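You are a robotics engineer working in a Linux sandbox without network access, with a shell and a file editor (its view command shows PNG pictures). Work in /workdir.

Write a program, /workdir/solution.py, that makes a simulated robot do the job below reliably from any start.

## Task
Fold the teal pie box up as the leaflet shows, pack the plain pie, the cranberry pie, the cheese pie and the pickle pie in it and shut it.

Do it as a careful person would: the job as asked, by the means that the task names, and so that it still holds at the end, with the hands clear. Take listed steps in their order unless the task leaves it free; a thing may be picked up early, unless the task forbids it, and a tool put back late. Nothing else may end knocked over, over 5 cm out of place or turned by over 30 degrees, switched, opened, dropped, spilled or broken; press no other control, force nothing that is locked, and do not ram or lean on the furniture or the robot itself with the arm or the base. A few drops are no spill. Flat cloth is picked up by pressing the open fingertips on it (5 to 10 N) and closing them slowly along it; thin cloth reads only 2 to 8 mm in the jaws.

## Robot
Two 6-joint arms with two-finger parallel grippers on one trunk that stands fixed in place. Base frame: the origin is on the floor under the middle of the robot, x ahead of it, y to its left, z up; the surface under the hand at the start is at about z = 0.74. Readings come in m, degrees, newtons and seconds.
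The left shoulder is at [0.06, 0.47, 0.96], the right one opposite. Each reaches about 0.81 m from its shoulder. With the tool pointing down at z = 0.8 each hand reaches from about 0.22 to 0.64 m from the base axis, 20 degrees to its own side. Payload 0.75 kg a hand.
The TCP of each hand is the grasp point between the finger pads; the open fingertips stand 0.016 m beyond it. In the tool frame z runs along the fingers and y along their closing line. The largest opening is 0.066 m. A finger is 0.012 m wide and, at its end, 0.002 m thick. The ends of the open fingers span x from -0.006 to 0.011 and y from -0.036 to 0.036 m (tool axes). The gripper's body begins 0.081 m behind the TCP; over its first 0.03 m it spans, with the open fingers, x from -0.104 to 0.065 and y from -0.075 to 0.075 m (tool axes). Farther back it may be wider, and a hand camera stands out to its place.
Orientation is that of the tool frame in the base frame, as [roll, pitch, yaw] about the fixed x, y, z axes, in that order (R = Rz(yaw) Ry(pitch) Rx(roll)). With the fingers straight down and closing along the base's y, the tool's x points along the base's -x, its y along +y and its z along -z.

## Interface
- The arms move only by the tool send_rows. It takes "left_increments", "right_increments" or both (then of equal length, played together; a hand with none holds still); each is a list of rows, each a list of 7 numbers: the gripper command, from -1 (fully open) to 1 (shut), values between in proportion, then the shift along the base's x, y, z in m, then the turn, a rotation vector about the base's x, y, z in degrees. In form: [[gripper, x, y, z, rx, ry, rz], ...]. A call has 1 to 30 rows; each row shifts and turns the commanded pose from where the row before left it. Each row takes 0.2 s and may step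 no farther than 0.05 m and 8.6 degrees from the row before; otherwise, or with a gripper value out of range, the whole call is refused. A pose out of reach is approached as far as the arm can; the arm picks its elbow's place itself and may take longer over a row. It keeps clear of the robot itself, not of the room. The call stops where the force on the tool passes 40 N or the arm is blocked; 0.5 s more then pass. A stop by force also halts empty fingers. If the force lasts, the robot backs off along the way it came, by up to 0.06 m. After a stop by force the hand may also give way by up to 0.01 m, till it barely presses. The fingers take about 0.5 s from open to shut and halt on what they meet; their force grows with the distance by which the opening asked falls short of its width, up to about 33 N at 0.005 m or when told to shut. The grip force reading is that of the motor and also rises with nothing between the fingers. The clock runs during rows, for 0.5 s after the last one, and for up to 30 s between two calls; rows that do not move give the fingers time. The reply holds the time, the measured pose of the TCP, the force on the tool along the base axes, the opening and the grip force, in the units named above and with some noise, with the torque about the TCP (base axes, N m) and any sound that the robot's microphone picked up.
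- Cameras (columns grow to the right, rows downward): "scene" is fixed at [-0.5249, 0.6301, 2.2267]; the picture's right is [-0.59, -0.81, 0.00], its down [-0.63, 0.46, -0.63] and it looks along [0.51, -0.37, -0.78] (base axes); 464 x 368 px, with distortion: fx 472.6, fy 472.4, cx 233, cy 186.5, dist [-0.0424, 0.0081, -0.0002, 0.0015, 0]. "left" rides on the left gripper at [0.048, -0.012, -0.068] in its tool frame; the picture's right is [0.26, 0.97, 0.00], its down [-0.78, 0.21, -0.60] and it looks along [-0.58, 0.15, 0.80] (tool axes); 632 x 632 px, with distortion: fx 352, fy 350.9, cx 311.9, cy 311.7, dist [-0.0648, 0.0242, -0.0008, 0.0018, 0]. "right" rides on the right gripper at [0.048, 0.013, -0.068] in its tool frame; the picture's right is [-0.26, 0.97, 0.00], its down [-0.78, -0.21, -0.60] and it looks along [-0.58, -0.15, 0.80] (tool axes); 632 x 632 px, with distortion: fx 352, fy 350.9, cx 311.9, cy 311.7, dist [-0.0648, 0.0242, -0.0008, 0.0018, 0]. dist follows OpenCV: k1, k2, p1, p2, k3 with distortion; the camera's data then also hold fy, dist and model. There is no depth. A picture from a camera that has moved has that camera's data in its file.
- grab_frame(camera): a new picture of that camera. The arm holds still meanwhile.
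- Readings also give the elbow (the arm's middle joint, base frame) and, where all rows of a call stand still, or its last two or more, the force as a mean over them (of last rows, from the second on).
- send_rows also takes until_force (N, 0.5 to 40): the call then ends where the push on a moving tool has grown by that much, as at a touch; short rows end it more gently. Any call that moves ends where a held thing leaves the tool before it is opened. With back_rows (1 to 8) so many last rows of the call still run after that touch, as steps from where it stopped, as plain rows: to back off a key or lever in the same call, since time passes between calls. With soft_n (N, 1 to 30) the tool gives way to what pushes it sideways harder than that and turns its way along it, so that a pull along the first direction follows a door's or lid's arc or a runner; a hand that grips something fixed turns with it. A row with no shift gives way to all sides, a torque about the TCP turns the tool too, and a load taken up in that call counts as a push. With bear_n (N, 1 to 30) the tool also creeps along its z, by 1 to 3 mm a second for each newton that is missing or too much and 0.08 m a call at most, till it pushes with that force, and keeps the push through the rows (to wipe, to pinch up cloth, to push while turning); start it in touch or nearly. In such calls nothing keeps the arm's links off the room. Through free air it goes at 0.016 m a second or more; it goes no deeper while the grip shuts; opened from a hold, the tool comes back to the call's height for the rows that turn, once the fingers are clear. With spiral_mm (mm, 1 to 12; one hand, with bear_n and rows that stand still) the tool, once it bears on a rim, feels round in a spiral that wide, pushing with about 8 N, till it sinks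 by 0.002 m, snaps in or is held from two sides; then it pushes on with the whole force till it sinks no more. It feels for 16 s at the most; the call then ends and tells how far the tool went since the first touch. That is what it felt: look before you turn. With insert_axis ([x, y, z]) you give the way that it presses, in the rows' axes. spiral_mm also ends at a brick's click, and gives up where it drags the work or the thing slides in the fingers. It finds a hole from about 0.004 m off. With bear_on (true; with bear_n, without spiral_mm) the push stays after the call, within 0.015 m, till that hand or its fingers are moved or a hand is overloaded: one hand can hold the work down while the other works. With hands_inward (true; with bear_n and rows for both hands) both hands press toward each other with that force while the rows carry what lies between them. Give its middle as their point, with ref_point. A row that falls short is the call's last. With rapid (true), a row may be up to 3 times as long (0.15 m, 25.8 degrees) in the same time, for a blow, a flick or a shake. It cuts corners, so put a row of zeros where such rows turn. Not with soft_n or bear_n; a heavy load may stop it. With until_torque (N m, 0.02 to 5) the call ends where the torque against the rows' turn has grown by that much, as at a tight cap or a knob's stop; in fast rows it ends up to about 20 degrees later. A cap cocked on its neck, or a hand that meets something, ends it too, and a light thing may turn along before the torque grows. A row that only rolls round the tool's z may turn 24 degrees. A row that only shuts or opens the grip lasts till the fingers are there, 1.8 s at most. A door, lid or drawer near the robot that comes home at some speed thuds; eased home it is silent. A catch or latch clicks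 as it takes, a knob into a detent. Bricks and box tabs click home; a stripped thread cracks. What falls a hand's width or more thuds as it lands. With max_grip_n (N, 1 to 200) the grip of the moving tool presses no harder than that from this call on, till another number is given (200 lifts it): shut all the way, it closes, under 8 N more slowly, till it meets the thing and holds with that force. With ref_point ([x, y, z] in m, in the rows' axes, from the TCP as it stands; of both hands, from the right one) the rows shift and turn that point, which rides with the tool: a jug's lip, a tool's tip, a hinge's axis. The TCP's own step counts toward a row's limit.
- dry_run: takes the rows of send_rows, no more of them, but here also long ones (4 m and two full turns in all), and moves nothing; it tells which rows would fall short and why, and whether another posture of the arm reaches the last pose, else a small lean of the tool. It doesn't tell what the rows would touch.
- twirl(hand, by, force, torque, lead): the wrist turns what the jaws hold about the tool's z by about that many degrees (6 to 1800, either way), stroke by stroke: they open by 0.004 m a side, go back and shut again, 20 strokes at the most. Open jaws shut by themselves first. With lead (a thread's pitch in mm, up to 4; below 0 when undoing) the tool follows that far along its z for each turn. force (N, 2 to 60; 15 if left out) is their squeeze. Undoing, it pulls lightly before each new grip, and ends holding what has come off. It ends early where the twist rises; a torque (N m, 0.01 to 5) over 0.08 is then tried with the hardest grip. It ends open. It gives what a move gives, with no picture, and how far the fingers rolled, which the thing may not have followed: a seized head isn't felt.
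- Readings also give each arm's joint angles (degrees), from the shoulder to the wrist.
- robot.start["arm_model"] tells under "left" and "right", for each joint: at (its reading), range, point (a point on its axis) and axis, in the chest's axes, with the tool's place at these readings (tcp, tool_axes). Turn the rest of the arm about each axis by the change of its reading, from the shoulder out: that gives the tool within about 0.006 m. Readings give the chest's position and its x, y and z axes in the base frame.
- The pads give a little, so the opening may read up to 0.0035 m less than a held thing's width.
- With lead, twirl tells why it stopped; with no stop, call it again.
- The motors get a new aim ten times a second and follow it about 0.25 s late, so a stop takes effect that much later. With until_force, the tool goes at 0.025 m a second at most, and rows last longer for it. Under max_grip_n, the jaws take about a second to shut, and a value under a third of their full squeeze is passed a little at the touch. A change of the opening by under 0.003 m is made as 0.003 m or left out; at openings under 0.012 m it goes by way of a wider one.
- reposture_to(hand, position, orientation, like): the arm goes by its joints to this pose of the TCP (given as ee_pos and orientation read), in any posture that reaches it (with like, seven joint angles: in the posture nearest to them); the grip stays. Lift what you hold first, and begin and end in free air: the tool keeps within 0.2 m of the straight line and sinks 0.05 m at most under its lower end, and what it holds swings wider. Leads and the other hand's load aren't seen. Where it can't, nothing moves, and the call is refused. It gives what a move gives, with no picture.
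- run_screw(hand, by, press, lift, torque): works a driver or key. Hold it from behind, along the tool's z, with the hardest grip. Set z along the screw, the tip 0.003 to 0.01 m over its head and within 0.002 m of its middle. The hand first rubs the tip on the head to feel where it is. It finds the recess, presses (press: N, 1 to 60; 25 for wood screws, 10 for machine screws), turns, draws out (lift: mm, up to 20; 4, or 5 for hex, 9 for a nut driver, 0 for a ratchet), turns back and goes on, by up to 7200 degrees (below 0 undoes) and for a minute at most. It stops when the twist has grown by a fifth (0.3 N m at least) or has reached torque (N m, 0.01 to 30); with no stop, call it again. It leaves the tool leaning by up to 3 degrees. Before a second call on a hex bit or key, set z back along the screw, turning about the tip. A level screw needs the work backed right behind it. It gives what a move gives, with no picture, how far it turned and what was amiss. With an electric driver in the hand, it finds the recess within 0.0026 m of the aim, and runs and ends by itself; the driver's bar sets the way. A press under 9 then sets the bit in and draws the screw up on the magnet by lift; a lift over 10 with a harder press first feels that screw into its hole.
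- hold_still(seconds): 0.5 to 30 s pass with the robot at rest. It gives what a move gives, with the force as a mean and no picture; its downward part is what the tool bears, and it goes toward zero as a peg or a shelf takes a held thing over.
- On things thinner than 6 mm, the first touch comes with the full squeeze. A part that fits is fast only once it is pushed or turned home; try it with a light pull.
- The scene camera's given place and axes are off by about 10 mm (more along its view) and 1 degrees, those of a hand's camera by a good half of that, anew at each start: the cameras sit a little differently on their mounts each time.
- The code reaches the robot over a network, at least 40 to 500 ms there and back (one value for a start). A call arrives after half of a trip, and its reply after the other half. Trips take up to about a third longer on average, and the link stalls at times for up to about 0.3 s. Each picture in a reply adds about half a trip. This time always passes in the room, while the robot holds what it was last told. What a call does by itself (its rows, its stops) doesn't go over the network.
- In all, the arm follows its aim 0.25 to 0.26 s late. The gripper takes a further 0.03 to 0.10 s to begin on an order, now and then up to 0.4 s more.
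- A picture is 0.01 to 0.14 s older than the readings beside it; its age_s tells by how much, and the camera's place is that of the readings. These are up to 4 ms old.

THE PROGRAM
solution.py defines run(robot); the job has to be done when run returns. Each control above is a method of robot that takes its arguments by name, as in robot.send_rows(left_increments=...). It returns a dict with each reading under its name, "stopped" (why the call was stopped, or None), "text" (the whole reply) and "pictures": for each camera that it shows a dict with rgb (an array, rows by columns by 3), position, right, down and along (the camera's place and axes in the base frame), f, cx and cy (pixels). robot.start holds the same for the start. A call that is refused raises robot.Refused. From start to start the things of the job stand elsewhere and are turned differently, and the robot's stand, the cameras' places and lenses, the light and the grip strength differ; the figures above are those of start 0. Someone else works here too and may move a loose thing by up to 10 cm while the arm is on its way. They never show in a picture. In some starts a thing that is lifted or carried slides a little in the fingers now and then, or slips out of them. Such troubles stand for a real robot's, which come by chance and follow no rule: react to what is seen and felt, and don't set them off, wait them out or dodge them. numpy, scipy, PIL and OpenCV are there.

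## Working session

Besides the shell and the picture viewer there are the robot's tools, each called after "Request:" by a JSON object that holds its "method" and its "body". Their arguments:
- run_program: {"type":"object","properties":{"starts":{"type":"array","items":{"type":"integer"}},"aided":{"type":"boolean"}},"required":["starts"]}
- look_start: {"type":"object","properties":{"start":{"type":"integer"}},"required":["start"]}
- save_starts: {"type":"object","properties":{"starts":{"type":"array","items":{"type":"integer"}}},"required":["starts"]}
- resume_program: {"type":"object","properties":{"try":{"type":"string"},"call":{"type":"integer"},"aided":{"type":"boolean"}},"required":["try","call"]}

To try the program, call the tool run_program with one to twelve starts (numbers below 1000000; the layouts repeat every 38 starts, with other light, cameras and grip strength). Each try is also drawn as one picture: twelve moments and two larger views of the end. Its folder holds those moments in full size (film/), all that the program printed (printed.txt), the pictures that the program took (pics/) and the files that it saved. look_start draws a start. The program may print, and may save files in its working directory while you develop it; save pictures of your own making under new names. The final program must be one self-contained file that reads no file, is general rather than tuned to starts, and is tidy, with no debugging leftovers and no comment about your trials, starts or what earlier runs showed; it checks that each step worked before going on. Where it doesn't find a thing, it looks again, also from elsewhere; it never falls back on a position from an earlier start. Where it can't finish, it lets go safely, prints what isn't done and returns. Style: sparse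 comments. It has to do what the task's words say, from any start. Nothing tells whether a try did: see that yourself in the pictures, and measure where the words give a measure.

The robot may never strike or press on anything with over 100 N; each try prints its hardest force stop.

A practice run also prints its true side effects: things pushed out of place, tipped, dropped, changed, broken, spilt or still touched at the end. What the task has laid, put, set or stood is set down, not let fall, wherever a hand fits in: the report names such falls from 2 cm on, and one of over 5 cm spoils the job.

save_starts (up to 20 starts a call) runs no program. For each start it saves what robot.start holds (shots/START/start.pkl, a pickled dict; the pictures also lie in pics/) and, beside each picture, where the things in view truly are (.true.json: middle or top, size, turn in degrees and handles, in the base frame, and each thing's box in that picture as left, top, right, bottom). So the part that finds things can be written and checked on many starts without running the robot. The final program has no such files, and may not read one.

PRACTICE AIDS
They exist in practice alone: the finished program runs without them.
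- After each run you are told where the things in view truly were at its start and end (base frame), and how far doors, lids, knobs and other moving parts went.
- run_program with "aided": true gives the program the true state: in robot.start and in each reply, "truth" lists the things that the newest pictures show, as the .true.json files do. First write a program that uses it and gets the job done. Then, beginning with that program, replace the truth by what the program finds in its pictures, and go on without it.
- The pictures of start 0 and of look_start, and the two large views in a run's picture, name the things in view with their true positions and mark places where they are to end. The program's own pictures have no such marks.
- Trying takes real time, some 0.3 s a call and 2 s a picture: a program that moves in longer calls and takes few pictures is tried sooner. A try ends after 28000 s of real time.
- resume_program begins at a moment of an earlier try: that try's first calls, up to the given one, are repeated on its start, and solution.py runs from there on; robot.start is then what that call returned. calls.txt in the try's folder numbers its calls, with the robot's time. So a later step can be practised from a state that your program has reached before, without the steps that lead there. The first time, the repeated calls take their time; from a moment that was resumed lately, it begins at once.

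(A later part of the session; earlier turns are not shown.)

```bash
cd /workdir && cat src/60_stroke.py
```

```text
# ---------------------------------------------------------------- planning strokes

# The tool's pose, its opening, the force it gives, the carton's shape and the way in which the pushed panel goes.
Stop = namedtuple("Stop", "T opening push box way", defaults=[Z])
Plan = namedtuple("Plan", "cost hand finger stops hold")  # stops(box) gives the stroke; hold is the other hand's pose on the box
Course = namedtuple("Course", "hand stops joints told cost")
HOLDS = np.array([rot(Z * spin) @ rot(Y * tilt) @ aim(-Z, X) for spin in range(0, 360, 15) for tilt in range(-36, 37, 9)])
HOLD_FORCE, HOLD_READING, DRAG_FORCE, ARMS_APART = 22.0, 30.0, 12.0, 20.0


def standing(R, opening, finger, p):
    """The tool's pose with the lowest corner of a finger (or, for 0, the point between the two) at p."""
    points = finger_points(opening, (finger,) if finger else (-1, 1)) @ R.T
    t = R @ (fingertip(opening, finger) - X * TIP_WIDTH / 2 * np.clip(5 * R[2, 0], -1, 1))
    return pose(p - vec(t[0], t[1], points[:, 2].min()), R)


def touching(box, name, u, v, R, opening, finger, gap=0.0):
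    """The tool's pose with a fingertip over the point (u, v) of a panel, so that the finger just meets its outer face."""
    F = box.frames()[name]
    T = pose(apply(F, vec(u, v, 0)) - R @ fingertip(opening, finger), R)
    P = apply(inv(F) @ T, finger_points(opening, (finger,) if finger else (-1, 1), FINE_HULL))
    lines = EDGE_LINES[NAMES.index(name)]
    over = (P[:, :2] @ lines[:, :2].T + lines[:, 2] < 0.3).all(1)
    return pose(-F[:3, 2] * (P[over, 2].max(initial=0) + CARD / 2 + gap)) @ T


def shifted(T, d):
    return pose(d) @ T


def grasp_at(p, along, flip):
    """The tool's pose in the flat blank, closing across the card with its fingertips at p; finger flip is on the inner face."""
    return pose(p, np.stack([np.cross(flip * Z, along), flip * Z, along], 1)) @ pose(-fingertip(0))


def backed(stop, distance):
    return stop._replace(T=stop.T @ pose(-Z * distance))


def on_the_way(box, target):
    count = 4 + int(np.linalg.norm(rotvec(target @ inv(box.T))) / 12)
    return [box.moved(blend(box.T, target, t)) for t in np.linspace(0, 1, count)]


def drag_stops(box, target, hold):
    """The open fingertips, pressed on the flat blank, drag it to a place."""
    way, force = on_the_way(box, target), DRAG_FORCE * (0.3 * unit((target - box.T)[:3, 3]) - Z)

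    def stop(shape, height, push=NO_FORCE):
        return Stop(shifted(shape.T @ hold, Z * height), MAX_OPEN, push, shape)

    return [stop(box, 45), stop(box, 0), stop(box, 0, -Z * DRAG_FORCE)] + [stop(shape, 0, force) for shape in way] + \
        [stop(way[-1], height) for height in (0, 12, 45)]


def side_grasps(stops, s, places, *more):
    """Strokes (cost, finger, stops) in which the fingers take a standing side from above."""
    def stroke(v, lean, flip):
        grasp = grasp_at(vec(s * 107, v, 0), rot(Z * lean) @ X * -s, flip)

        def stop(shape, opening, height=0.0, push=NO_FORCE):
            return Stop(shifted(shape.frames()["side" + SIGN[s]] @ grasp, Z * height), opening, push, shape)

        def whole(box):
            held = stops(stop, box, s, *more)
            return [stop(box, 26, 45), stop(box, 26), stop(box, 0), *held, stop(held[-1].box, 26), stop(held[-1].box, 26, 45)]

        return whole

    return [(abs(v - places[0]) / 150 + (lean / 70) ** 2, 0, stroke(v, lean, flip)) for v in places for lean in range(-48, 49, 12) for flip in (-1, 1)]


def shove_stops(stop, box, _, target):
    """The carton is set down in another pose."""
    way = on_the_way(box, target)
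    return [stop(shape, 0, 3) for shape in way] + [stop(way[-1], 0)]


def tip_stops(stop, box, s):
    """The carton is tipped up on its other side, then set down and borne on."""
    down = box.bent({"side" + SIGN[s]: 92})
    return [stop(box.moved(box.T @ about(-s * 100 * X, -s * 10 * Y)), 0), stop(down, 0), stop(down, 0, push=-10 * Z), stop(down, 0)]


def counter(push):
    """What the holding hand gives while the other one pushes."""
    return -Z * HOLD_FORCE - 0.5 * push * [1, 1, 0]


def arms_gap(hand, Q, mate, others):
    """The least gap between two arms that go through lists of joint angles in step."""
    (P, radius), (O, _) = body(hand, Q, MAX_OPEN), body(mate, others, MAX_OPEN)
    return (np.linalg.norm(P[:, COARSE, None] - O[:, None, COARSE], axis=-1) - radius[COARSE, None] - radius[COARSE]).min()


class Planner(Watcher):
    """Chooses how the hands stand for a stroke, and plays it."""

    def __init__(self, robot):
        super().__init__(robot)
        self.holding, self.in_vain, self.last_way = {}, [], None

    def reachable(self, hand, points, cost, opening=0.0, finger=0, orientations=ORIENTATIONS):
        """(cost, orientation) for those tool orientations with which a fingertip gets to all the points."""
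        R = orientations[np.isfinite(cost)]
        T = poses(np.array(points)[:, None] - R @ fingertip(opening, finger), R)
        room = ease(inverses(hand, T) - self[hand].errors[:6]).min(0)
        bulk = np.einsum("...ij,kj->...ki", T[..., :3, :3], BALL_CENTRE[ON_HAND]) + T[..., None, :3, 3]
        free = gap_to_blocks(bulk, BALL_RADIUS[ON_HAND], self.fixtures).min((0, 2)) > 5
        cost = cost[np.isfinite(cost)] + 6 / np.maximum(room, 1)
        return [(k, r) for k, r, ok in zip(cost, R, free & (room > 2)) if ok]

    def joints_along(self, hand, stops):
        Q = inverses(hand, np.array([s.T for s in stops]))
        smooth = np.abs(np.diff(Q, axis=0)).max(initial=0) < 90
        return Q if smooth and ease(Q - self[hand].error_at(Q[len(Q) // 2])).min() > 2 else None

    def room_along(self, hand, Q, stops, touched):
        """The least gap, beyond what is needed, between the arm and all that it is not to touch on its way."""
        least, n = np.inf, len(BALLS) - 2
        for q, stop in zip(Q, stops):
            P, radius = body(hand, q, stop.opening)
            P, radius = P[0, 2:], radius[2:]
            least = min(least, gap_to_blocks(P, radius, self.fixtures).min() - 7, (P[:n, 2] - radius[:n]).min() - TABLE - 6,
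                        gap_to_blocks(P[:n], radius[:n], panel_blocks(stop.box)).min() - 5,
                        gap_to_blocks(P[n:], 0, panel_blocks(stop.box, touched)).min() - 3,
                        P[P[:, 2] < TABLE + 1.5, 0].min(initial=np.inf) - self.table_edge)
            if least < 0:
                break
        return least

    def hold_options(self, hand, spots, target=None):
        """Ways to press the carton on the table with both open fingertips, best first, as (cost, pose in the box frame)."""
        options = []
        for k, spot in spots:
            points = [self.box.at(*spot, CARD), self.box.at(*spot, 50)] + ([] if target is None else [apply(target, vec(*spot, CARD))])
            options += [(c, inv(self.box.T) @ standing(R, MAX_OPEN, 0, points[0]))
                        for c, R in self.reachable(hand, points, k + 0.3 * (1 + HOLDS[:, 2, 2]), MAX_OPEN, 0, HOLDS)]
        options.sort(key=lambda o: o[0])
        now = self.holding.get(hand)
        if now is not None:
            options[:0] = [(k / 2, now) for k, spot in spots if np.linalg.norm(apply(now, fingertip(0))[:2] - spot) < 8][:1]
        return options

    def course(self, hand, stops, touched, finger=0):
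        """The true joint angles and the commands along a stroke, with a cost for how tight it is; None if it does not fit."""
        Q = self.joints_along(hand, stops)
        room = -1 if Q is None else self.room_along(hand, Q, stops, touched)
        head = room >= 0 and min(headroom(s.box) for s in stops) - min(headroom(self.box) - 16, 0)
        if room < 0 or head < 0:
            return None
        told = self[hand].commands(Q, [s.push for s in stops], finger)
        if gap_to_self(hand, told, max(s.opening for s in stops)).min() < 7 or ease(told).min() < 0:
            return None
        twist = max(abs(np.cross(s.T[:3, 3] - SHOULDER[hand], s.push)[2]) for s in stops) / 1000 / STIFFNESS[0] / MOST_STRAIN
        return Course(hand, stops, Q, told, 2 / (room + 2) + 4 / max(ease(Q).min(), 2) + 3 * max(twist - 0.85, 0) + max(16 - head, 0) / 12)

    def fitting(self, hand, options, touched, tries):
        """Of the strokes (cost, finger, stops), best first, those that fit and differ from each other, each with its course."""
        tried = []
        for cost, finger, make in sorted(options, key=lambda o: o[0])[:8 * tries]:
            if len(tried) >= tries:
                return
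            stops = make(self.box)
            T = stops[len(stops) // 2].T
            if all(np.abs((T - other)[:3] / [0.2, 0.2, 0.2, 20]).max() >= 1 for other in tried):
                course = self.course(hand, stops, touched, finger)
                if course:
                    tried.append(T)
                    again = sum((hand, finger) == way[:2] and np.linalg.norm(rotvec(stops[0].T @ way[2])) < 20 for way in self.in_vain)
                    yield Plan(cost + course.cost + 0.7 * again, hand, finger, make, None), course

    def holder_for(self, course, holds):
        """The first of the holds (costs, poses, joints, bodies) that keeps clear of the working arm and of the raised panels."""
        mate, stops = self[self.other(course.hand)], course.stops
        P, radius = body(course.hand, course.joints, MAX_OPEN)
        few = np.linspace(0, len(P) - 1, 4).astype(int)
        raised = list({T.round(1).tobytes(): (T, half) for s in stops for T, half in panel_blocks(s.box, s.box.lying())}.values())
        costs, poses_, joints, bodies = holds
        index = np.flatnonzero(gap_between(bodies[:, BULKY], radius[BULKY], P[few][:, BULKY].reshape(-1, 3),
                                           np.tile(radius[BULKY], 4)).min(1) > ARMS_APART)
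        for chunk in np.array_split(index, len(index) // 25 + 1):
            chunk = chunk[gap_between(bodies[chunk][:, COARSE], radius[COARSE], P[:, COARSE].reshape(-1, 3),
                                      np.tile(radius[COARSE], len(P))).min(1, initial=np.inf) > ARMS_APART]
            for i in chunk[gap_to_blocks(bodies[chunk], radius, raised).min(1, initial=np.inf) > 8][:4]:
                told = mate.commands(joints[[i] * len(stops[::2])], [counter(s.push) for s in stops[::2]])
                if gap_to_self(mate.hand, told, MAX_OPEN).min() > 7 and ease(told).min() > 0 and \
                        arms_gap(course.hand, course.told[::2], mate.hand, told) > 2:
                    return costs[i], poses_[i]
        return np.inf, None

    def holds(self, hand, spots):
        """The ways to hold the carton that keep clear of the room, as arrays of costs, poses, joints and bodies."""
        found, n = self.hold_options(hand, spots), len(BALLS)
        costs, poses_ = np.array([k for k, _ in found]), [T for _, T in found]
        joints = inverses(hand, self.box.T @ np.array(poses_).reshape(-1, 4, 4)) if found else np.zeros((0, 6))
        bodies, radius = body(hand, joints, MAX_OPEN)
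        fits = np.flatnonzero((gap_to_blocks(bodies[:, 2:], radius[2:], self.fixtures).min(1) > 8) &
                              ((bodies[:, :n, 2] - radius[:n]).min(1) > TABLE + 8))
        return costs[fits], [poses_[i] for i in fits], joints[fits], bodies[fits]

    def choose(self, hand, options, touched, spots=None, tries=14, beat=np.inf):
        """The best of the strokes (cost, finger, stops) that fits, with a place for the other hand to hold the carton."""
        holds, best = None, None
        for plan, course in self.fitting(hand, [o for o in options if o[0] < beat], touched, tries):
            if plan.cost - course.cost >= beat + 0.7 * len(self.in_vain):
                break
            if spots and plan.cost < beat:
                holds = holds or self.holds(self.other(hand), spots)
                extra, hold = self.holder_for(course, holds)
                plan = plan._replace(cost=plan.cost + extra, hold=hold)
            if plan.cost < beat:
                best, beat = plan, plan.cost
        return best

    def apart(self, one, other):
        """Whether the arms keep clear of each other wherever in their strokes they are."""
        P, Q = (inverses(plan.hand, np.array([stop.T for stop in plan.stops(self.box)[::2]])) for plan in (one, other))
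        return arms_gap(one.hand, np.repeat(P, len(Q), 0), other.hand, np.tile(Q, (len(P), 1))) > ARMS_APART

    def best_of(self, groups):
        """The best plan over groups of (hand, options, touched, spots); None if there is none."""
        best = None
        for group in sorted((g for g in groups if g[1]), key=lambda g: min(o[0] for o in g[1])):
            best = self.choose(*group, beat=best.cost if best else np.inf) or best
        return best

    def let_go(self, hand):
        if self.holding.pop(hand, None) is not None:
            self.posted.discard(hand)
            self.move(hand, [self[hand].T, shifted(self[hand].T, Z * 12), shifted(self[hand].T, Z * 45)], step=8)

    def arrange(self, goals):
        """Brings one or both hands to (pose, opening) through free air, getting the other arm out of the way if need be."""
        joints = {h: self[h].joints_for(T) for h, (T, _) in goals.items()}
        order = list(goals)
        if len(order) == 2 and self.clearance(order[0], joints[order[0]], blocks=[])[0] < 25:
            order.reverse()
        for hand in order:
            mate = self.other(hand)
            if mate not in self.posted and self.clearance(hand, joints[hand], blocks=[], table=False)[0] < 4:
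                self.park(mate)
            self.go(hand, joints[hand], goals[hand][1], margin=20)
            self.posted.add(hand)

    def press_down(self, hand, hold):
        T = self.box.T @ hold
        self[hand].finger = 0
        self.move(hand, [shifted(T, Z * 8), T, (T, -Z * HOLD_FORCE)], step=6)
        self[hand].brace(HOLD_READING)
        self.holding[hand] = hold

    def take_up(self, plan):
        """Sets the holding hand down and brings the working hand to the start of its stroke."""
        hand, mate, first = plan.hand, self.other(plan.hand), plan.stops(self.box)[0]
        self.let_go(hand)
        if plan.hold is None or plan.hold is not self.holding.get(mate):
            self.let_go(mate)
        if plan.hold is not None and mate not in self.holding:
            self.arrange({mate: (shifted(self.box.T @ plan.hold, Z * 45), MAX_OPEN), hand: (first.T, first.opening)})
            self.observe(mate)
            self.press_down(mate, plan.hold)
        else:
            self.arrange({hand: (first.T, first.opening)})
        self[hand].finger, self.last_way = plan.finger, (hand, plan.finger, inv(first.T))

    def begin(self, plan):
        """Gets ready for a stroke, looks where the carton is and returns the stops."""
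        self.take_up(plan)
        self.observe(plan.hand)
        return plan.stops(self.box)

    def stroke(self, hand, stops, step=5.0, turn=3.0, **options):
        """Plays the stops, while a holding hand pushes back."""
        track, start = [], None
        for stop in stops:
            track += self.track(hand, [(stop.T, stop.push)], stop.opening, step, turn, start)
            start = track[-1]
        tracks, mate = {hand: track}, self[self.other(hand)]
        if mate.hand in self.holding:
            tracks[mate.hand] = [(mate.aimed, mate.grip, counter(push)) for _, _, push in track]
        self.play(tracks, **options)
        if mate.hand in self.holding:
            if np.linalg.norm(mate.lag) > 14:
                raise Astray("the holding hand slipped")
            if np.linalg.norm(mate.force) > 35:
                mate.brace(mate.force[2] - 3)

    def duet(self, stops, step=5.0, turn=3.0):
        """Plays equally long lists of stops on both hands in step."""
        tracks = {hand: [] for hand in stops}
        for both in zip(*stops.values()):
            parts = [self.track(hand, [(stop.T, stop.push)], stop.opening, step, turn, track[-1] if track else None)
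                     for (hand, track), stop in zip(tracks.items(), both)]
            count = max(map(len, parts))
            for track, part in zip(tracks.values(), parts):
                track += [part[(k * len(part)) // count] for k in range(count)]
        self.play(tracks)

    def drive(self, hand, stops, step=4.0, follow=False):
        """Pushes through the stops, aiming farther or less far as the finger lags or leads. False if it slipped off."""
        arm, extra, deeper = self[hand], 0.0, 0.0
        for stop in stops:
            across = unit(stop.push - (stop.push @ stop.way) * stop.way) * follow
            self.stroke(hand, [stop._replace(T=shifted(stop.T, extra * stop.way + deeper * across))], step=step)
            lag = arm.lag - extra * stop.way
            if lag @ stop.way < -22 or np.linalg.norm(lag) > 26:
                return False
            give = arm.give(stop.way)
            extra = np.clip(extra + 0.7 * lag @ stop.way, -give * max(stop.push @ stop.way, 0), min(7 * give + 4, 24))
            deeper = np.clip(deeper - 0.8 * lag @ across, -4, 10)
        return True

    def pause(self, seconds):
        for part in np.diff(np.r_[np.arange(0, seconds, 30), seconds]):
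            self.take(self.robot.hold_still(seconds=max(float(part), 0.5)))

    def back_off(self, hand, near=12.0):
        """If the hand is near anything, it lets go and draws back along the fingers, or more steeply where it has to."""
        arm, self.posted = self[hand], set(self.holding)
        if hand in self.holding:
            self.let_go(hand)
        elif self.clearance(hand, arm.joints, arm.opening, panel_blocks(self.box))[0] < near:
            opening = min(arm.opening + 18, MAX_OPEN) if arm.opening > arm.grip + 1 else arm.grip
            ends = [shifted(arm.T, unit(up * Z - arm.T[:3, 2]) * length) for length in (50, 30) for up in (0, 0.6, 3)]
            Q = np.array([arm.joints_for(T, arm.joints) for T in ends])
            room = np.minimum(self.clearance(hand, Q, opening, self.fixtures), [3 * joint_margin(q) for q in Q])
            self.stroke(hand, [Stop(T, opening, NO_FORCE, None) for T in [arm.T] * 3 + [ends[np.minimum(room, 6).argmax()]]])

    def play_plan(self, plan, peak=0, seconds=0):
        """Plays a stroke, waiting for the fingers where they open or shut, and holds the stop with the index peak."""
        stops = self.begin(plan)
        for part in (stops[:peak + 1], stops[peak + 1:]):
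            batch = []
            for stop in part:
                if abs(stop.opening - (batch[-1].opening if batch else self[plan.hand].grip)) > 18:
                    self.stroke(plan.hand, batch + [stop] * 3, step=6, turn=4)
                    batch = []
                else:
                    batch.append(stop)
            if batch:
                self.stroke(plan.hand, batch, step=6, turn=4)
            self.pause(seconds)
            seconds = 0
        self.box = stops[-1].box
        return plan.hand

    def upright_sides(self):
        return [s for s in SIGN if self.box.angles["side" + SIGN[s]] > 70]

    def leeway(self, box):
        """How far a carton lies within bounds: on the table, off the other things and, where it stands up, off the platform."""
        P = box.outline()
        return min(gap_to_blocks(P, 0, [TRUNK] + self.things + [pie_block(top) for top in self.pies.values()]).min() - 12,
                   headroom(box) - 18, min(box.T[0, 3], P[:, 0].mean() + 20) - self.table_edge - 50)

    def free_slide(self, box, target):
        least = min(self.leeway(box), 0) - 8
        return self.leeway(box.moved(target)) >= 0 and all(self.leeway(shape) >= least for shape in on_the_way(box, target)[1:-1])

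    def places(self, spots):
        """Poses to which the carton can be brought, those nearest to one of the spots (x, y, yaw) first."""
        here, scale = vec(*self.box.T[:2, 3], self.box.yaw), vec(35, 55, 10)
        if cos(here[2]) < 0:
            spots = [(x, -y, 180 - yaw) for x, y, yaw in spots]
        yaws = np.arange(-32, 33, 8.0) + 180 * (cos(here[2]) < 0) if self.upright_sides() else here[2:]
        grid = lattice(np.arange(280, 501, 5.0), np.arange(-200, 261, 20.0), yaws)

        def apart(a, b):
            return np.linalg.norm(np.c_[(a - b)[:, :2], wrap((a - b)[:, 2])] / scale, axis=1)

        tried = here[None]
        for place in grid[np.argsort(np.min([apart(grid, spot) for spot in spots], 0) + 0.1 * apart(grid, here))]:
            if apart(tried, place).min() > 0.75 and self.free_slide(self.box, Carton(*place).T):
                tried = np.vstack([tried, place])
                yield self.box.moved(Carton(*place).T)

    def plan_slide(self, target):
        """A plan to bring the carton to a pose: by a side if one is up, else by dragging it."""
        if self.upright_sides():
            return self.best_of([(hand, side_grasps(shove_stops, s, (30, 0, -30, 55), target), ["side" + SIGN[s]], None, 9)
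                                 for s in self.upright_sides() for hand in HANDS])
        spots = [(abs(x) / 150 + abs(y - 45) / 150, vec(x, y)) for x in (-30, 0, 30) for y in (45, 0, 80, -45)]
        return self.best_of([(hand, [(k, 0, lambda box, hold=hold: drag_stops(box, target, hold)) for k, hold in self.hold_options(hand, spots, target)],
                              self.box.lying(), None, 8) for hand in HANDS])

    def slide_box(self, target):
        """Brings the carton to a pose. False if neither hand can."""
        plan = self.plan_slide(target)
        if plan:
            for hand in HANDS:
                self.let_go(hand)
            self.park(self.other(plan.hand))
            self.inspect(self.play_plan(plan), {})
        return plan is not None

    def ways_round(self):
        """Lists of poses by way of which the carton can be turned, where it has room, till its lid points to the left."""
        start = self.box.yaw % 360
        ways = product((0, 360), (0, -40, 40), lattice(np.arange(300, 481, 15.0), np.arange(60, 341, 20.0)))
        for end, pivot, spot in sorted(ways, key=lambda way: np.linalg.norm(way[2] - (385, 150)) + abs(way[1])):
            legs = [Carton(*spot, yaw).T @ pose(-Y * pivot) for yaw in np.linspace(start, end, 2 + int(abs(end - start) / 70))]
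            if all(self.leeway(self.box.moved(T)) >= 6 for T in legs[1:]) and \
                    all(self.free_slide(self.box.moved(A), B) for A, B in zip([self.box.T] + legs, legs)):
                yield legs

    def turn_round(self):
        """Turns a carton that lies the other way round, if it can be done; the arms get at it better then."""
        here = self.box
        for legs in islice(self.ways_round(), 12 * (cos(here.yaw) < 0.7)):
            for T in legs:
                if not self.plan_slide(T):
                    self.box = here
                    break
                self.box = here.moved(T)
            else:
                self.box = here
                return all(map(self.slide_box, legs))

    def situate(self, planner, spots, good):
        """A plan for a stroke. Where the best one costs more than good, the carton is first brought to a better place."""
        plan = planner()
        for slack in (0.35, 0.8, np.inf):
            if plan and plan.cost < good + slack:
                return plan
            here, better, bar = self.box, [], plan.cost - 0.35 if plan else np.inf
            for count, self.box in enumerate(list(islice(self.places(spots), 40))):
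                trial = planner()
                if trial and trial.cost < bar:
                    better, bar = [self.box.T] + better, trial.cost
                if min(bar, plan.cost if plan else np.inf) < good + 0.08 * count:
                    break
            self.box = here
            if not any(map(self.slide_box, better)):
                break
            plan = planner()
        if plan is None:
            raise Astray("no way to reach the carton")
        return plan
```

```bash
cd /workdir && cat src/70_fold.py
```

```text
# ---------------------------------------------------------------- folding

HOOK_OPENING, WRING_FORCE = 44.0, 14.0
LOCKED = {"front": 89.5, "ridge": 80.0, "inner": 99.0} | {name + n: 90.0 for name in ("side", "fear") for n in SIGN.values()}
CREASE_LENGTH = {name: 40.0 if "ear" in name else 160.0 if name[:4] in ("wing", "flap") else 176.0 for name in CREASES}

# A free edge by which a crease is folded: its panel, the way to the crease, places along it with the spots for the
# holding hand, how far the creases in between give under the load, and the opening of the working hand.
Edge = namedtuple("Edge", "crease panel inward places flex opening", defaults=[HOOK_OPENING])


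def rest_after(peak):
    return max(0.6 * (peak - 15), 0.7 * peak - 18, 0)


def side_edge(s):
    return Edge("side" + SIGN[s], "side" + SIGN[s], -s * X, [
        (vec(s * 131.85, y), [(abs(dx - 25) / 60 + (abs(v - y) / 60) ** 2, vec(-s * dx, v))
                              for dx in (10, 40) for v in range(-75, 76, 25) if abs(v - y) <= 80]) for y in (-60, 0, 60)], {})


def floor_spots(*ys):
    return [(abs(x) / 80 + k / 10, vec(x, y)) for k, y in enumerate(ys) for x in (-25, 0, 25)]


def front_edge(x=0.0, spots=floor_spots(30, 0, 55)):
    return Edge("front", "inner", Y, [(vec(x, -185.3), spots)], {"ridge": 7, "inner": 7})


def lid_edge(crease, flex):
    return Edge(crease, "flap", -Y, [(vec(x, 346.2), floor_spots(0, -25, 25, -45)) for x in (0, -30, 30)], flex)


def loaded(box, edge, angle, load=1.0):
    """The carton with an edge's crease at an angle and the creases in between bent by a share of the full load."""
    return box.bent({edge.crease: angle} | {c: box.angles[c] + k * min(load, 1) for c, k in edge.flex.items()})


def pad_cost(box, inward, finger, lean_wanted):
    """How well each tool orientation turns a finger's pad to an edge, leaning back from it like a spatula."""
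    pad = -finger * ORIENTATIONS[:, :, 1]
    lean = np.degrees(np.arcsin(pad[:, 2]))
    askew = np.degrees(np.arccos(np.clip(unit(pad[:, :2]) @ box.way(*inward)[:2], -1, 1)))
    roll = np.degrees(np.arcsin(np.abs(ORIENTATIONS[:, 2, 0])))
    cost = ((lean - lean_wanted) / 16) ** 2 + (askew / 22) ** 2 + (roll / 45) ** 2
    return np.where((lean > 7) & (lean < lean_wanted + 14) & (askew < 26), cost, np.inf)


def nip_cost(box, inward, finger):
    """The lowest corner of the fingertip has to meet the edge first: a higher one slips over it."""
    corner = -np.sign(ORIENTATIONS[:, 2:, 0]) * ORIENTATIONS[:, :, 0] * TIP_WIDTH
    ahead = corner @ box.way(*inward)
    return np.where((ahead > 0.9) & (corner[:, 2] < -0.9), pad_cost(box, inward, finger, 14) + ((ahead - 1.8) / 4) ** 2, np.inf)


def hook_cost(box, inward, finger):
    return pad_cost(box, inward, finger, 25)


def crease_force(box, crease, p, bend=60.0):
    """The force at p that holds a crease bent so far beyond its rest."""
    F = box.frames()[crease]
    way = np.cross(F[:3, :3] @ PANELS[crease][2], p - apply(F, vec(*PANELS[crease][1], 0)))
    return way / (way @ way) * CREASE_LENGTH[crease] * np.clip(bend / 36, 0, 1.15)


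def nip_stops(box, edge, place, R, finger, top, preload):
    """A fingertip presses on the cut edge of a flat panel and takes it up by friction."""
    inward, start = box.way(*edge.inward), box.angles[edge.crease]
    p = box.point(edge.panel, *place, -CARD / 2)
    gap = max(p[2] - TABLE, 0)
    under, down = min(gap, 7) * (0.25 * inward - Z), -Z * (gap < 7)

    def stop(p, push=NO_FORCE, shape=box, way=Z):
        return Stop(standing(R, edge.opening, finger, p + under), edge.opening, push, shape, way)

    stops = [stop(p - inward * 11 + Z * 36), stop(p - inward * 7), stop(p - inward * 7, 3 * down), stop(p, inward + 2 * down),
             stop(p, inward * preload + 2 * down)]
    for angle in np.linspace(start, top, 8)[1:]:
        shape = loaded(box, edge, angle, (angle - start) / 20)
        p = shape.point(edge.panel, *place, -CARD / 2)
        lift = crease_force(shape, edge.crease, p, 2.4 * (angle - start))
        chord = unit(np.cross(box.way(*PANELS[edge.crease][2]), lift))
        stops.append(stop(p, chord * preload + lift, shape, unit(lift)))
    after = box.bent({c: max(rest_after(shape.angles[c]), box.angles[c]) for c in (edge.crease, *edge.flex)})
    return stops + [stop(p, NO_FORCE, shape), stop(p - inward * 20 + Z * 12, NO_FORCE, after)]


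def hooked(box, edge, place, R, finger, gap=0.0, depth=13.0):
    """The tool's pose with a finger reaching round a panel's free edge to its outer face."""
    F = box.frames()[edge.panel][:3, :3]
    pad = -finger * R[:, 1]
    share = pad @ F[:, 2] if pad @ F @ edge.inward > 0 else 1.0
    for d in np.arange(depth, -1, -0.7):
        T = touching(box, edge.panel, *(place + edge.inward[:2] * d * share), R, edge.opening, finger)
        if apply(T, finger_points(edge.opening))[:, 2].min() > TABLE - 0.3:
            break
    return shifted(T, -box.way(*edge.inward) * gap)


def hook_stops(box, edge, place, R, finger, peak, depth=13.0):
    """A finger gets behind a panel that stands ajar and folds it to the peak angle. The last four stops let it go."""
    start, pad = box.angles[edge.crease], -finger * R[:, 1]
    up = unit(np.cross(pad, box.way(*PANELS[edge.crease][2])))
    up *= np.sign(up[2])
    first, gap = hooked(box, edge, place, R, finger, 7, depth), box.point(edge.panel, *place)[2] - TABLE - 2.5
    down = -3 * Z * (gap < depth)
    stops = [Stop(shifted(first, up * (depth + 20)), edge.opening, NO_FORCE, box), Stop(first, edge.opening, down, box)]
    for angle in np.r_[start, start + 5, np.linspace(start + 12, peak, int((peak - start) / 14) + 1)]:
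        shape = loaded(box, edge, angle, (angle - start) / 12)
        F = shape.frames()[edge.panel][:3, :3]
        along = F @ edge.inward
        T = hooked(shape, edge, place, R, finger, depth=np.interp(-pad @ along, [-0.55, 0], [min(gap, depth), depth]))
        force = crease_force(shape, edge.crease, apply(T, fingertip(edge.opening, finger)), (angle - start + 3) * (1 + (start < 25)))
        force += unit(force) * np.clip(0.5 * (angle - 132), 0, 7) * edge.crease.startswith("side")
        slope = np.clip(1.2 * (pad @ along) / max(pad @ unit(force), 0.05), 0, 2.0)
        push = force + along * (np.linalg.norm(force) + 0.5) * slope + down * (angle == start)
        stops.append(Stop(T, edge.opening, push, shape, unit(force)))
    rest = rest_after(peak)
    for angle, load in (((2 * peak + rest) / 3, 0.5), ((peak + 2 * rest) / 3, 0.2), (rest, 0)):
        shape = loaded(box, edge, angle, load)
        T = hooked(shape, edge, place, R, finger, 6 * (angle == rest), depth)
        stops.append(Stop(T, edge.opening, load * crease_force(shape, edge.crease, apply(T, fingertip(edge.opening, finger))), shape))
    return stops + [Stop(shifted(stops[-1].T, up * (depth + 25)), edge.opening, NO_FORCE, shape)]


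def prop_stops(box, edge, *how):
    """A finger gets under the front edge of the carton while it is tipped up, and breaks the front crease once it is down."""
    return hook_stops(box.bent({"front": 13}), edge, *how, peak=44, depth=18)


def ear_spot(ear, reach=40.0, height=15.0):
    return (1 if ear[-1] == "+" else -1) * (86.5 + height), (1 if ear[0] == "b" else -1) * (88.3 + reach)


def ear_cost(box, ear, finger):
    """The fingertip has to meet an ear first: a push high up tips the side in and jams the ear on the floor."""
    ribs = np.array([(x, finger * y, -1) for x in (0.206, -0.362) for y in (0, 0.425)])
    normals = np.array([box.bent({ear: a}).frames()[ear][:3, 2] for a in (0, 35)])
    overhang = np.einsum("nij,rj,ki->nrk", ORIENTATIONS, ribs, normals).max((1, 2))
    facing = -finger * ORIENTATIONS[:, :, 1] @ normals[0]
    tilt = np.degrees(np.arccos(-ORIENTATIONS[:, 2, 2]))
    return np.where((overhang < 0.06) & (facing > 0.6) & (tilt < 43), (tilt / 40) ** 2 + 4 * np.maximum(overhang + 0.05, 0), np.inf)


def ear_stops(box, ear, R, finger, peak):
    """A finger sweeps an ear round its upright crease."""
    start, rest = box.angles[ear], rest_after(peak)
    up = unit(Z - R[:, 2])

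    def stop(angle, load, gap=0.0, lift=0.0):
        shape = box.bent({ear: angle})
        push = load * crease_force(shape, ear, shape.point(ear, *ear_spot(ear)))
        return Stop(shifted(touching(shape, ear, *ear_spot(ear), R, HOOK_OPENING, finger, gap), up * lift), HOOK_OPENING, push, shape)

    return [stop(start, 0, 12, 50), stop(start, 0, 12)] + [stop(a, a > start) for a in np.linspace(start, peak, 9)] + \
        [stop((2 * peak + rest) / 3, 0.5), stop((peak + 2 * rest) / 3, 0), stop(rest, 0, 7), stop(rest, 0, 7, 50)]


def roll_stops(box, u, roll, finger, lean):
    """One finger rolls the inner wall over the front wall; the other backs the front wall up, and the two squeeze low down."""
    start, rolled = min(box.angles["front"], 80), box.angles["ridge"] + box.angles["inner"]
    astride = rolled > 65

    def stop(front, total, load=1.0, gap=0.0, lift=0.0):
        ridge = np.interp(total, [0, rolled, max(rolled + 40, 115), 180], [0, box.angles["ridge"], 70, 90])
        shape = box.bent({"front": front, "ridge": ridge, "inner": total - ridge})
        tilt = np.interp(total, [100, 165], [lean, 0])
        R = box.T[:3, :3] @ rot(X * (tilt + (90 - front) * astride)) @ rot(Y * roll) @ aim(-Z, -finger * X)
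        T = touching(shape, "inner", u, -143.5 - np.interp(total, [110, 147], [20, 32]), R, 0, finger, gap)
        height = apply(inv(shape.frames()["front"]) @ T, fingertip(0))[2]
        opening = np.clip((height + CARD / 2 + 1) / cos(tilt) + gap, 42 * (total < 90 and not astride), 62)
        T = shifted(T, lift * (-R[:, 2] if astride else Z)) @ pose(-Y * finger * opening / 2)
        force = load * crease_force(shape, "front" if front < 90 else "ridge", apply(T, fingertip(opening, finger)))
        return Stop(T, opening, force * [0, 0, 1] if total > 100 and front == 90 else force, shape)

    def squeeze(y, z, opening, wring=0):
        R = box.T[:3, :3] @ rot(-X * wring) @ rot(Y * roll) @ aim(-Z, -finger * X)
        return Stop(pose(box.at(u, y, z) - R @ fingertip(0), R), opening, NO_FORCE, box.bent(LOCKED))

    last = [squeeze(*s) for s in ((-81, 12, 25), (-84, 10, 18), (-88, 11, 0), (-88, 11, 0, 12), (-88, 11, 24), (-88, 65, 24))]
    if rolled > 150 and start == 80:
        return [squeeze(-81, 65, 36), squeeze(-81, 20, 34)] + last
    rolled = min(rolled, 130)
    return [stop(start, rolled, 0, 8, 42), stop(start, rolled, 0, 8)] + \
        [stop(a, rolled + 13 * (a - start) / (90 - start), (a - start) / (90 - start)) for a in np.linspace(start, 89.9, 4)] + \
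        [stop(90, total) for total in np.linspace(min(rolled + 28, 144), 147, 10 - int(rolled / 18))] + last


class Folder(Planner):
    wrung = 0

    def plan_edge(self, edge, stops, angles, cost, hands=HANDS, **how):
        """The best plan, over places, hands and fingers, for a stroke on a free edge."""
        groups, turn = [], self.box.T[:3, :3].T
        for (place, spots), hand in product(edge.places, hands):
            points = [loaded(self.box, edge, a, a != angles[0]).point(edge.panel, *place) for a in angles]
            options = [(k, finger, lambda box, R=turn @ R, finger=finger, place=place: stops(box, edge, place, box.T[:3, :3] @ R, finger, **how))
                       for finger in (1, -1) for k, R in self.reachable(hand, points, cost(self.box, edge.inward, finger), edge.opening, finger)]
            groups.append((hand, options, [edge.panel, edge.crease], spots))
        return self.best_of(groups)

    def plan_nip(self, edge, top, preload):
        return self.plan_edge(edge, nip_stops, (0, top), nip_cost, top=top, preload=preload)

    def plan_hook(self, edge, peak):
        start = self.box.angles[edge.crease]
        plans = (self.plan_edge(edge._replace(opening=opening), hook_stops, (start, (start + peak) / 2, peak), hook_cost, peak=peak)
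                 for opening in (HOOK_OPENING, 62.0))
        return next(filter(None, plans), None)

    def plan_prop(self):
        """The best plan for getting under the flat front wall, with the other hand's plan for tipping the carton as its hold."""
        plans = []
        for s, hand in product(self.upright_sides(), HANDS):
            tip = self.choose(hand, side_grasps(tip_stops, s, (0, -25, 25)), ["side" + SIGN[s]], tries=6)
            plan = tip and self.plan_edge(front_edge(s * 48, None), prop_stops, (13, 44), lambda *how: pad_cost(*how, 36), [self.other(hand)])
            if plan and self.apart(plan, tip):
                plans.append(plan._replace(cost=plan.cost + tip.cost, hold=tip))
        return min(plans, key=lambda plan: plan.cost, default=None)

    def plan_ear(self, ear, peak):
        turn, end = self.box.T[:3, :3].T, np.sign(ear_spot(ear)[1])
        points = [self.box.bent({ear: a}).point(ear, *ear_spot(ear)) for a in (0, 70, peak)]
        spots = floor_spots(-end * 20, -end * 50) + (floor_spots(90) if end < 0 else [])
        return self.best_of([(hand, [(k, finger, lambda box, R=turn @ R, finger=finger: ear_stops(box, ear, box.T[:3, :3] @ R, finger, peak))
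                                     for finger in (1, -1) for k, R in self.reachable(
                                         hand, points, ear_cost(self.box, ear, finger), HOOK_OPENING, finger)], [ear], spots)
                             for hand in HANDS])

    def plan_roll(self):
        options = [((roll / 30) ** 2 + abs(u) / 30 + abs(lean - 22) / 20, finger, lambda box, how=(u, roll, finger, lean): roll_stops(box, *how))
                   for u in (0, -20, 20) for roll in range(-40, 41, 10) for finger in (1, -1) for lean in (22, 12)]
        return self.best_of([(hand, options, ["front", "ridge", "inner"], floor_spots(50, 25, 75)) for hand in HANDS])

    def nip(self, plan):
        stops = self.begin(plan)
        for part in (stops[1:3], stops[3:4], stops[4:5]):
            self.stroke(plan.hand, part, step=3.5)
        if self.drive(plan.hand, stops[5:-2], step=3, follow=True):
            self.stroke(plan.hand, stops[-2:])
            self.box = stops[-1].box
        return plan.hand

    def hook(self, plan, seconds):
        stops = self.begin(plan)
        self.stroke(plan.hand, stops[1:2])
        if self.drive(plan.hand, stops[2:-4] + stops[-5:-4]):
            self.pause(seconds)
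            self.stroke(plan.hand, stops[-4:], step=7)
            self.box = stops[-1].box
        return plan.hand

    def prop(self, plan):
        hand, mate = plan.hand, plan.hold.hand
        stops, tips = self.begin(plan._replace(hold=None)), self.begin(plan.hold)
        self.stroke(mate, tips[1:2] + tips[2:3] * 5 + tips[3:4], step=4)
        self.stroke(hand, stops[1:3], step=4)
        self.stroke(mate, tips[4:6], step=4)
        if self.drive(hand, stops[3:-4]):
            self.stroke(hand, stops[-4:], step=7)
            self.box = stops[-1].box
        self.stroke(mate, tips[6:7] + tips[7:8] * 3 + tips[8:])
        return hand

    def sweep(self, plan, seconds):
        stops = self.begin(plan)
        self.stroke(plan.hand, stops[:-4])
        self.pause(seconds)
        self.stroke(plan.hand, stops[-4:], step=7)
        self.box = stops[-1].box
        return plan.hand

    def latch(self, hand, upright, wrung):
        """Squeezes the double wall thin, then wrings it, which drives the tabs down into their slots."""
        arm = self[hand]
        for cycle in range(3):
            start = upright._replace(T=blend(upright.T, wrung.T, -0.35 * (cycle > 0)))
            for squeeze in range(4):
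                if squeeze == 0 or arm.opening > 9.5:
                    again = [start._replace(opening=arm.opening + 4)] * 3 * (cycle + squeeze > 0)
                    self.stroke(hand, again + [start] * 8, max_grip_n=FULL_FORCE)
            if self.heard.count("click") < 2:
                self.stroke(hand, [start] * 6 + [start._replace(T=blend(start.T, wrung.T, t)) for t in np.linspace(0, 1, 16)] + [wrung] * 4,
                            max_grip_n=WRING_FORCE)
            if self.heard.count("click") >= 2:
                break
        self.wrung += 1

    def roll(self, plan):
        """Rolls the inner wall in and squeezes it till its tabs click home."""
        stops, arm = self.begin(plan), self[plan.hand]
        if self.box.angles["front"] < 80:
            self.heard, self.wrung = "", 0
        self.stroke(plan.hand, stops[:2])
        for stop in stops[2:-4]:
            self.stroke(plan.hand, [stop], step=3)
            if arm.lag[2] < (-10 if stop.push.any() else -13) or np.linalg.norm(arm.force) > 29:
                self.stroke(plan.hand, [Stop(shifted(arm.T, self.box.way(0, -y, z)), 46, NO_FORCE, None)
                                        for y, z in ((0, 0), (10, 25), (30, 55))])
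                return plan.hand
        self.latch(plan.hand, *stops[-4:-2])
        self.stroke(plan.hand, stops[-2:-1] * 4 + stops[-1:], max_grip_n=FULL_FORCE)
        self.box, self.fixed = stops[-1].box, {"ridge", "inner"} if "click" in self.heard or self.wrung > 2 else set()
        return plan.hand
```

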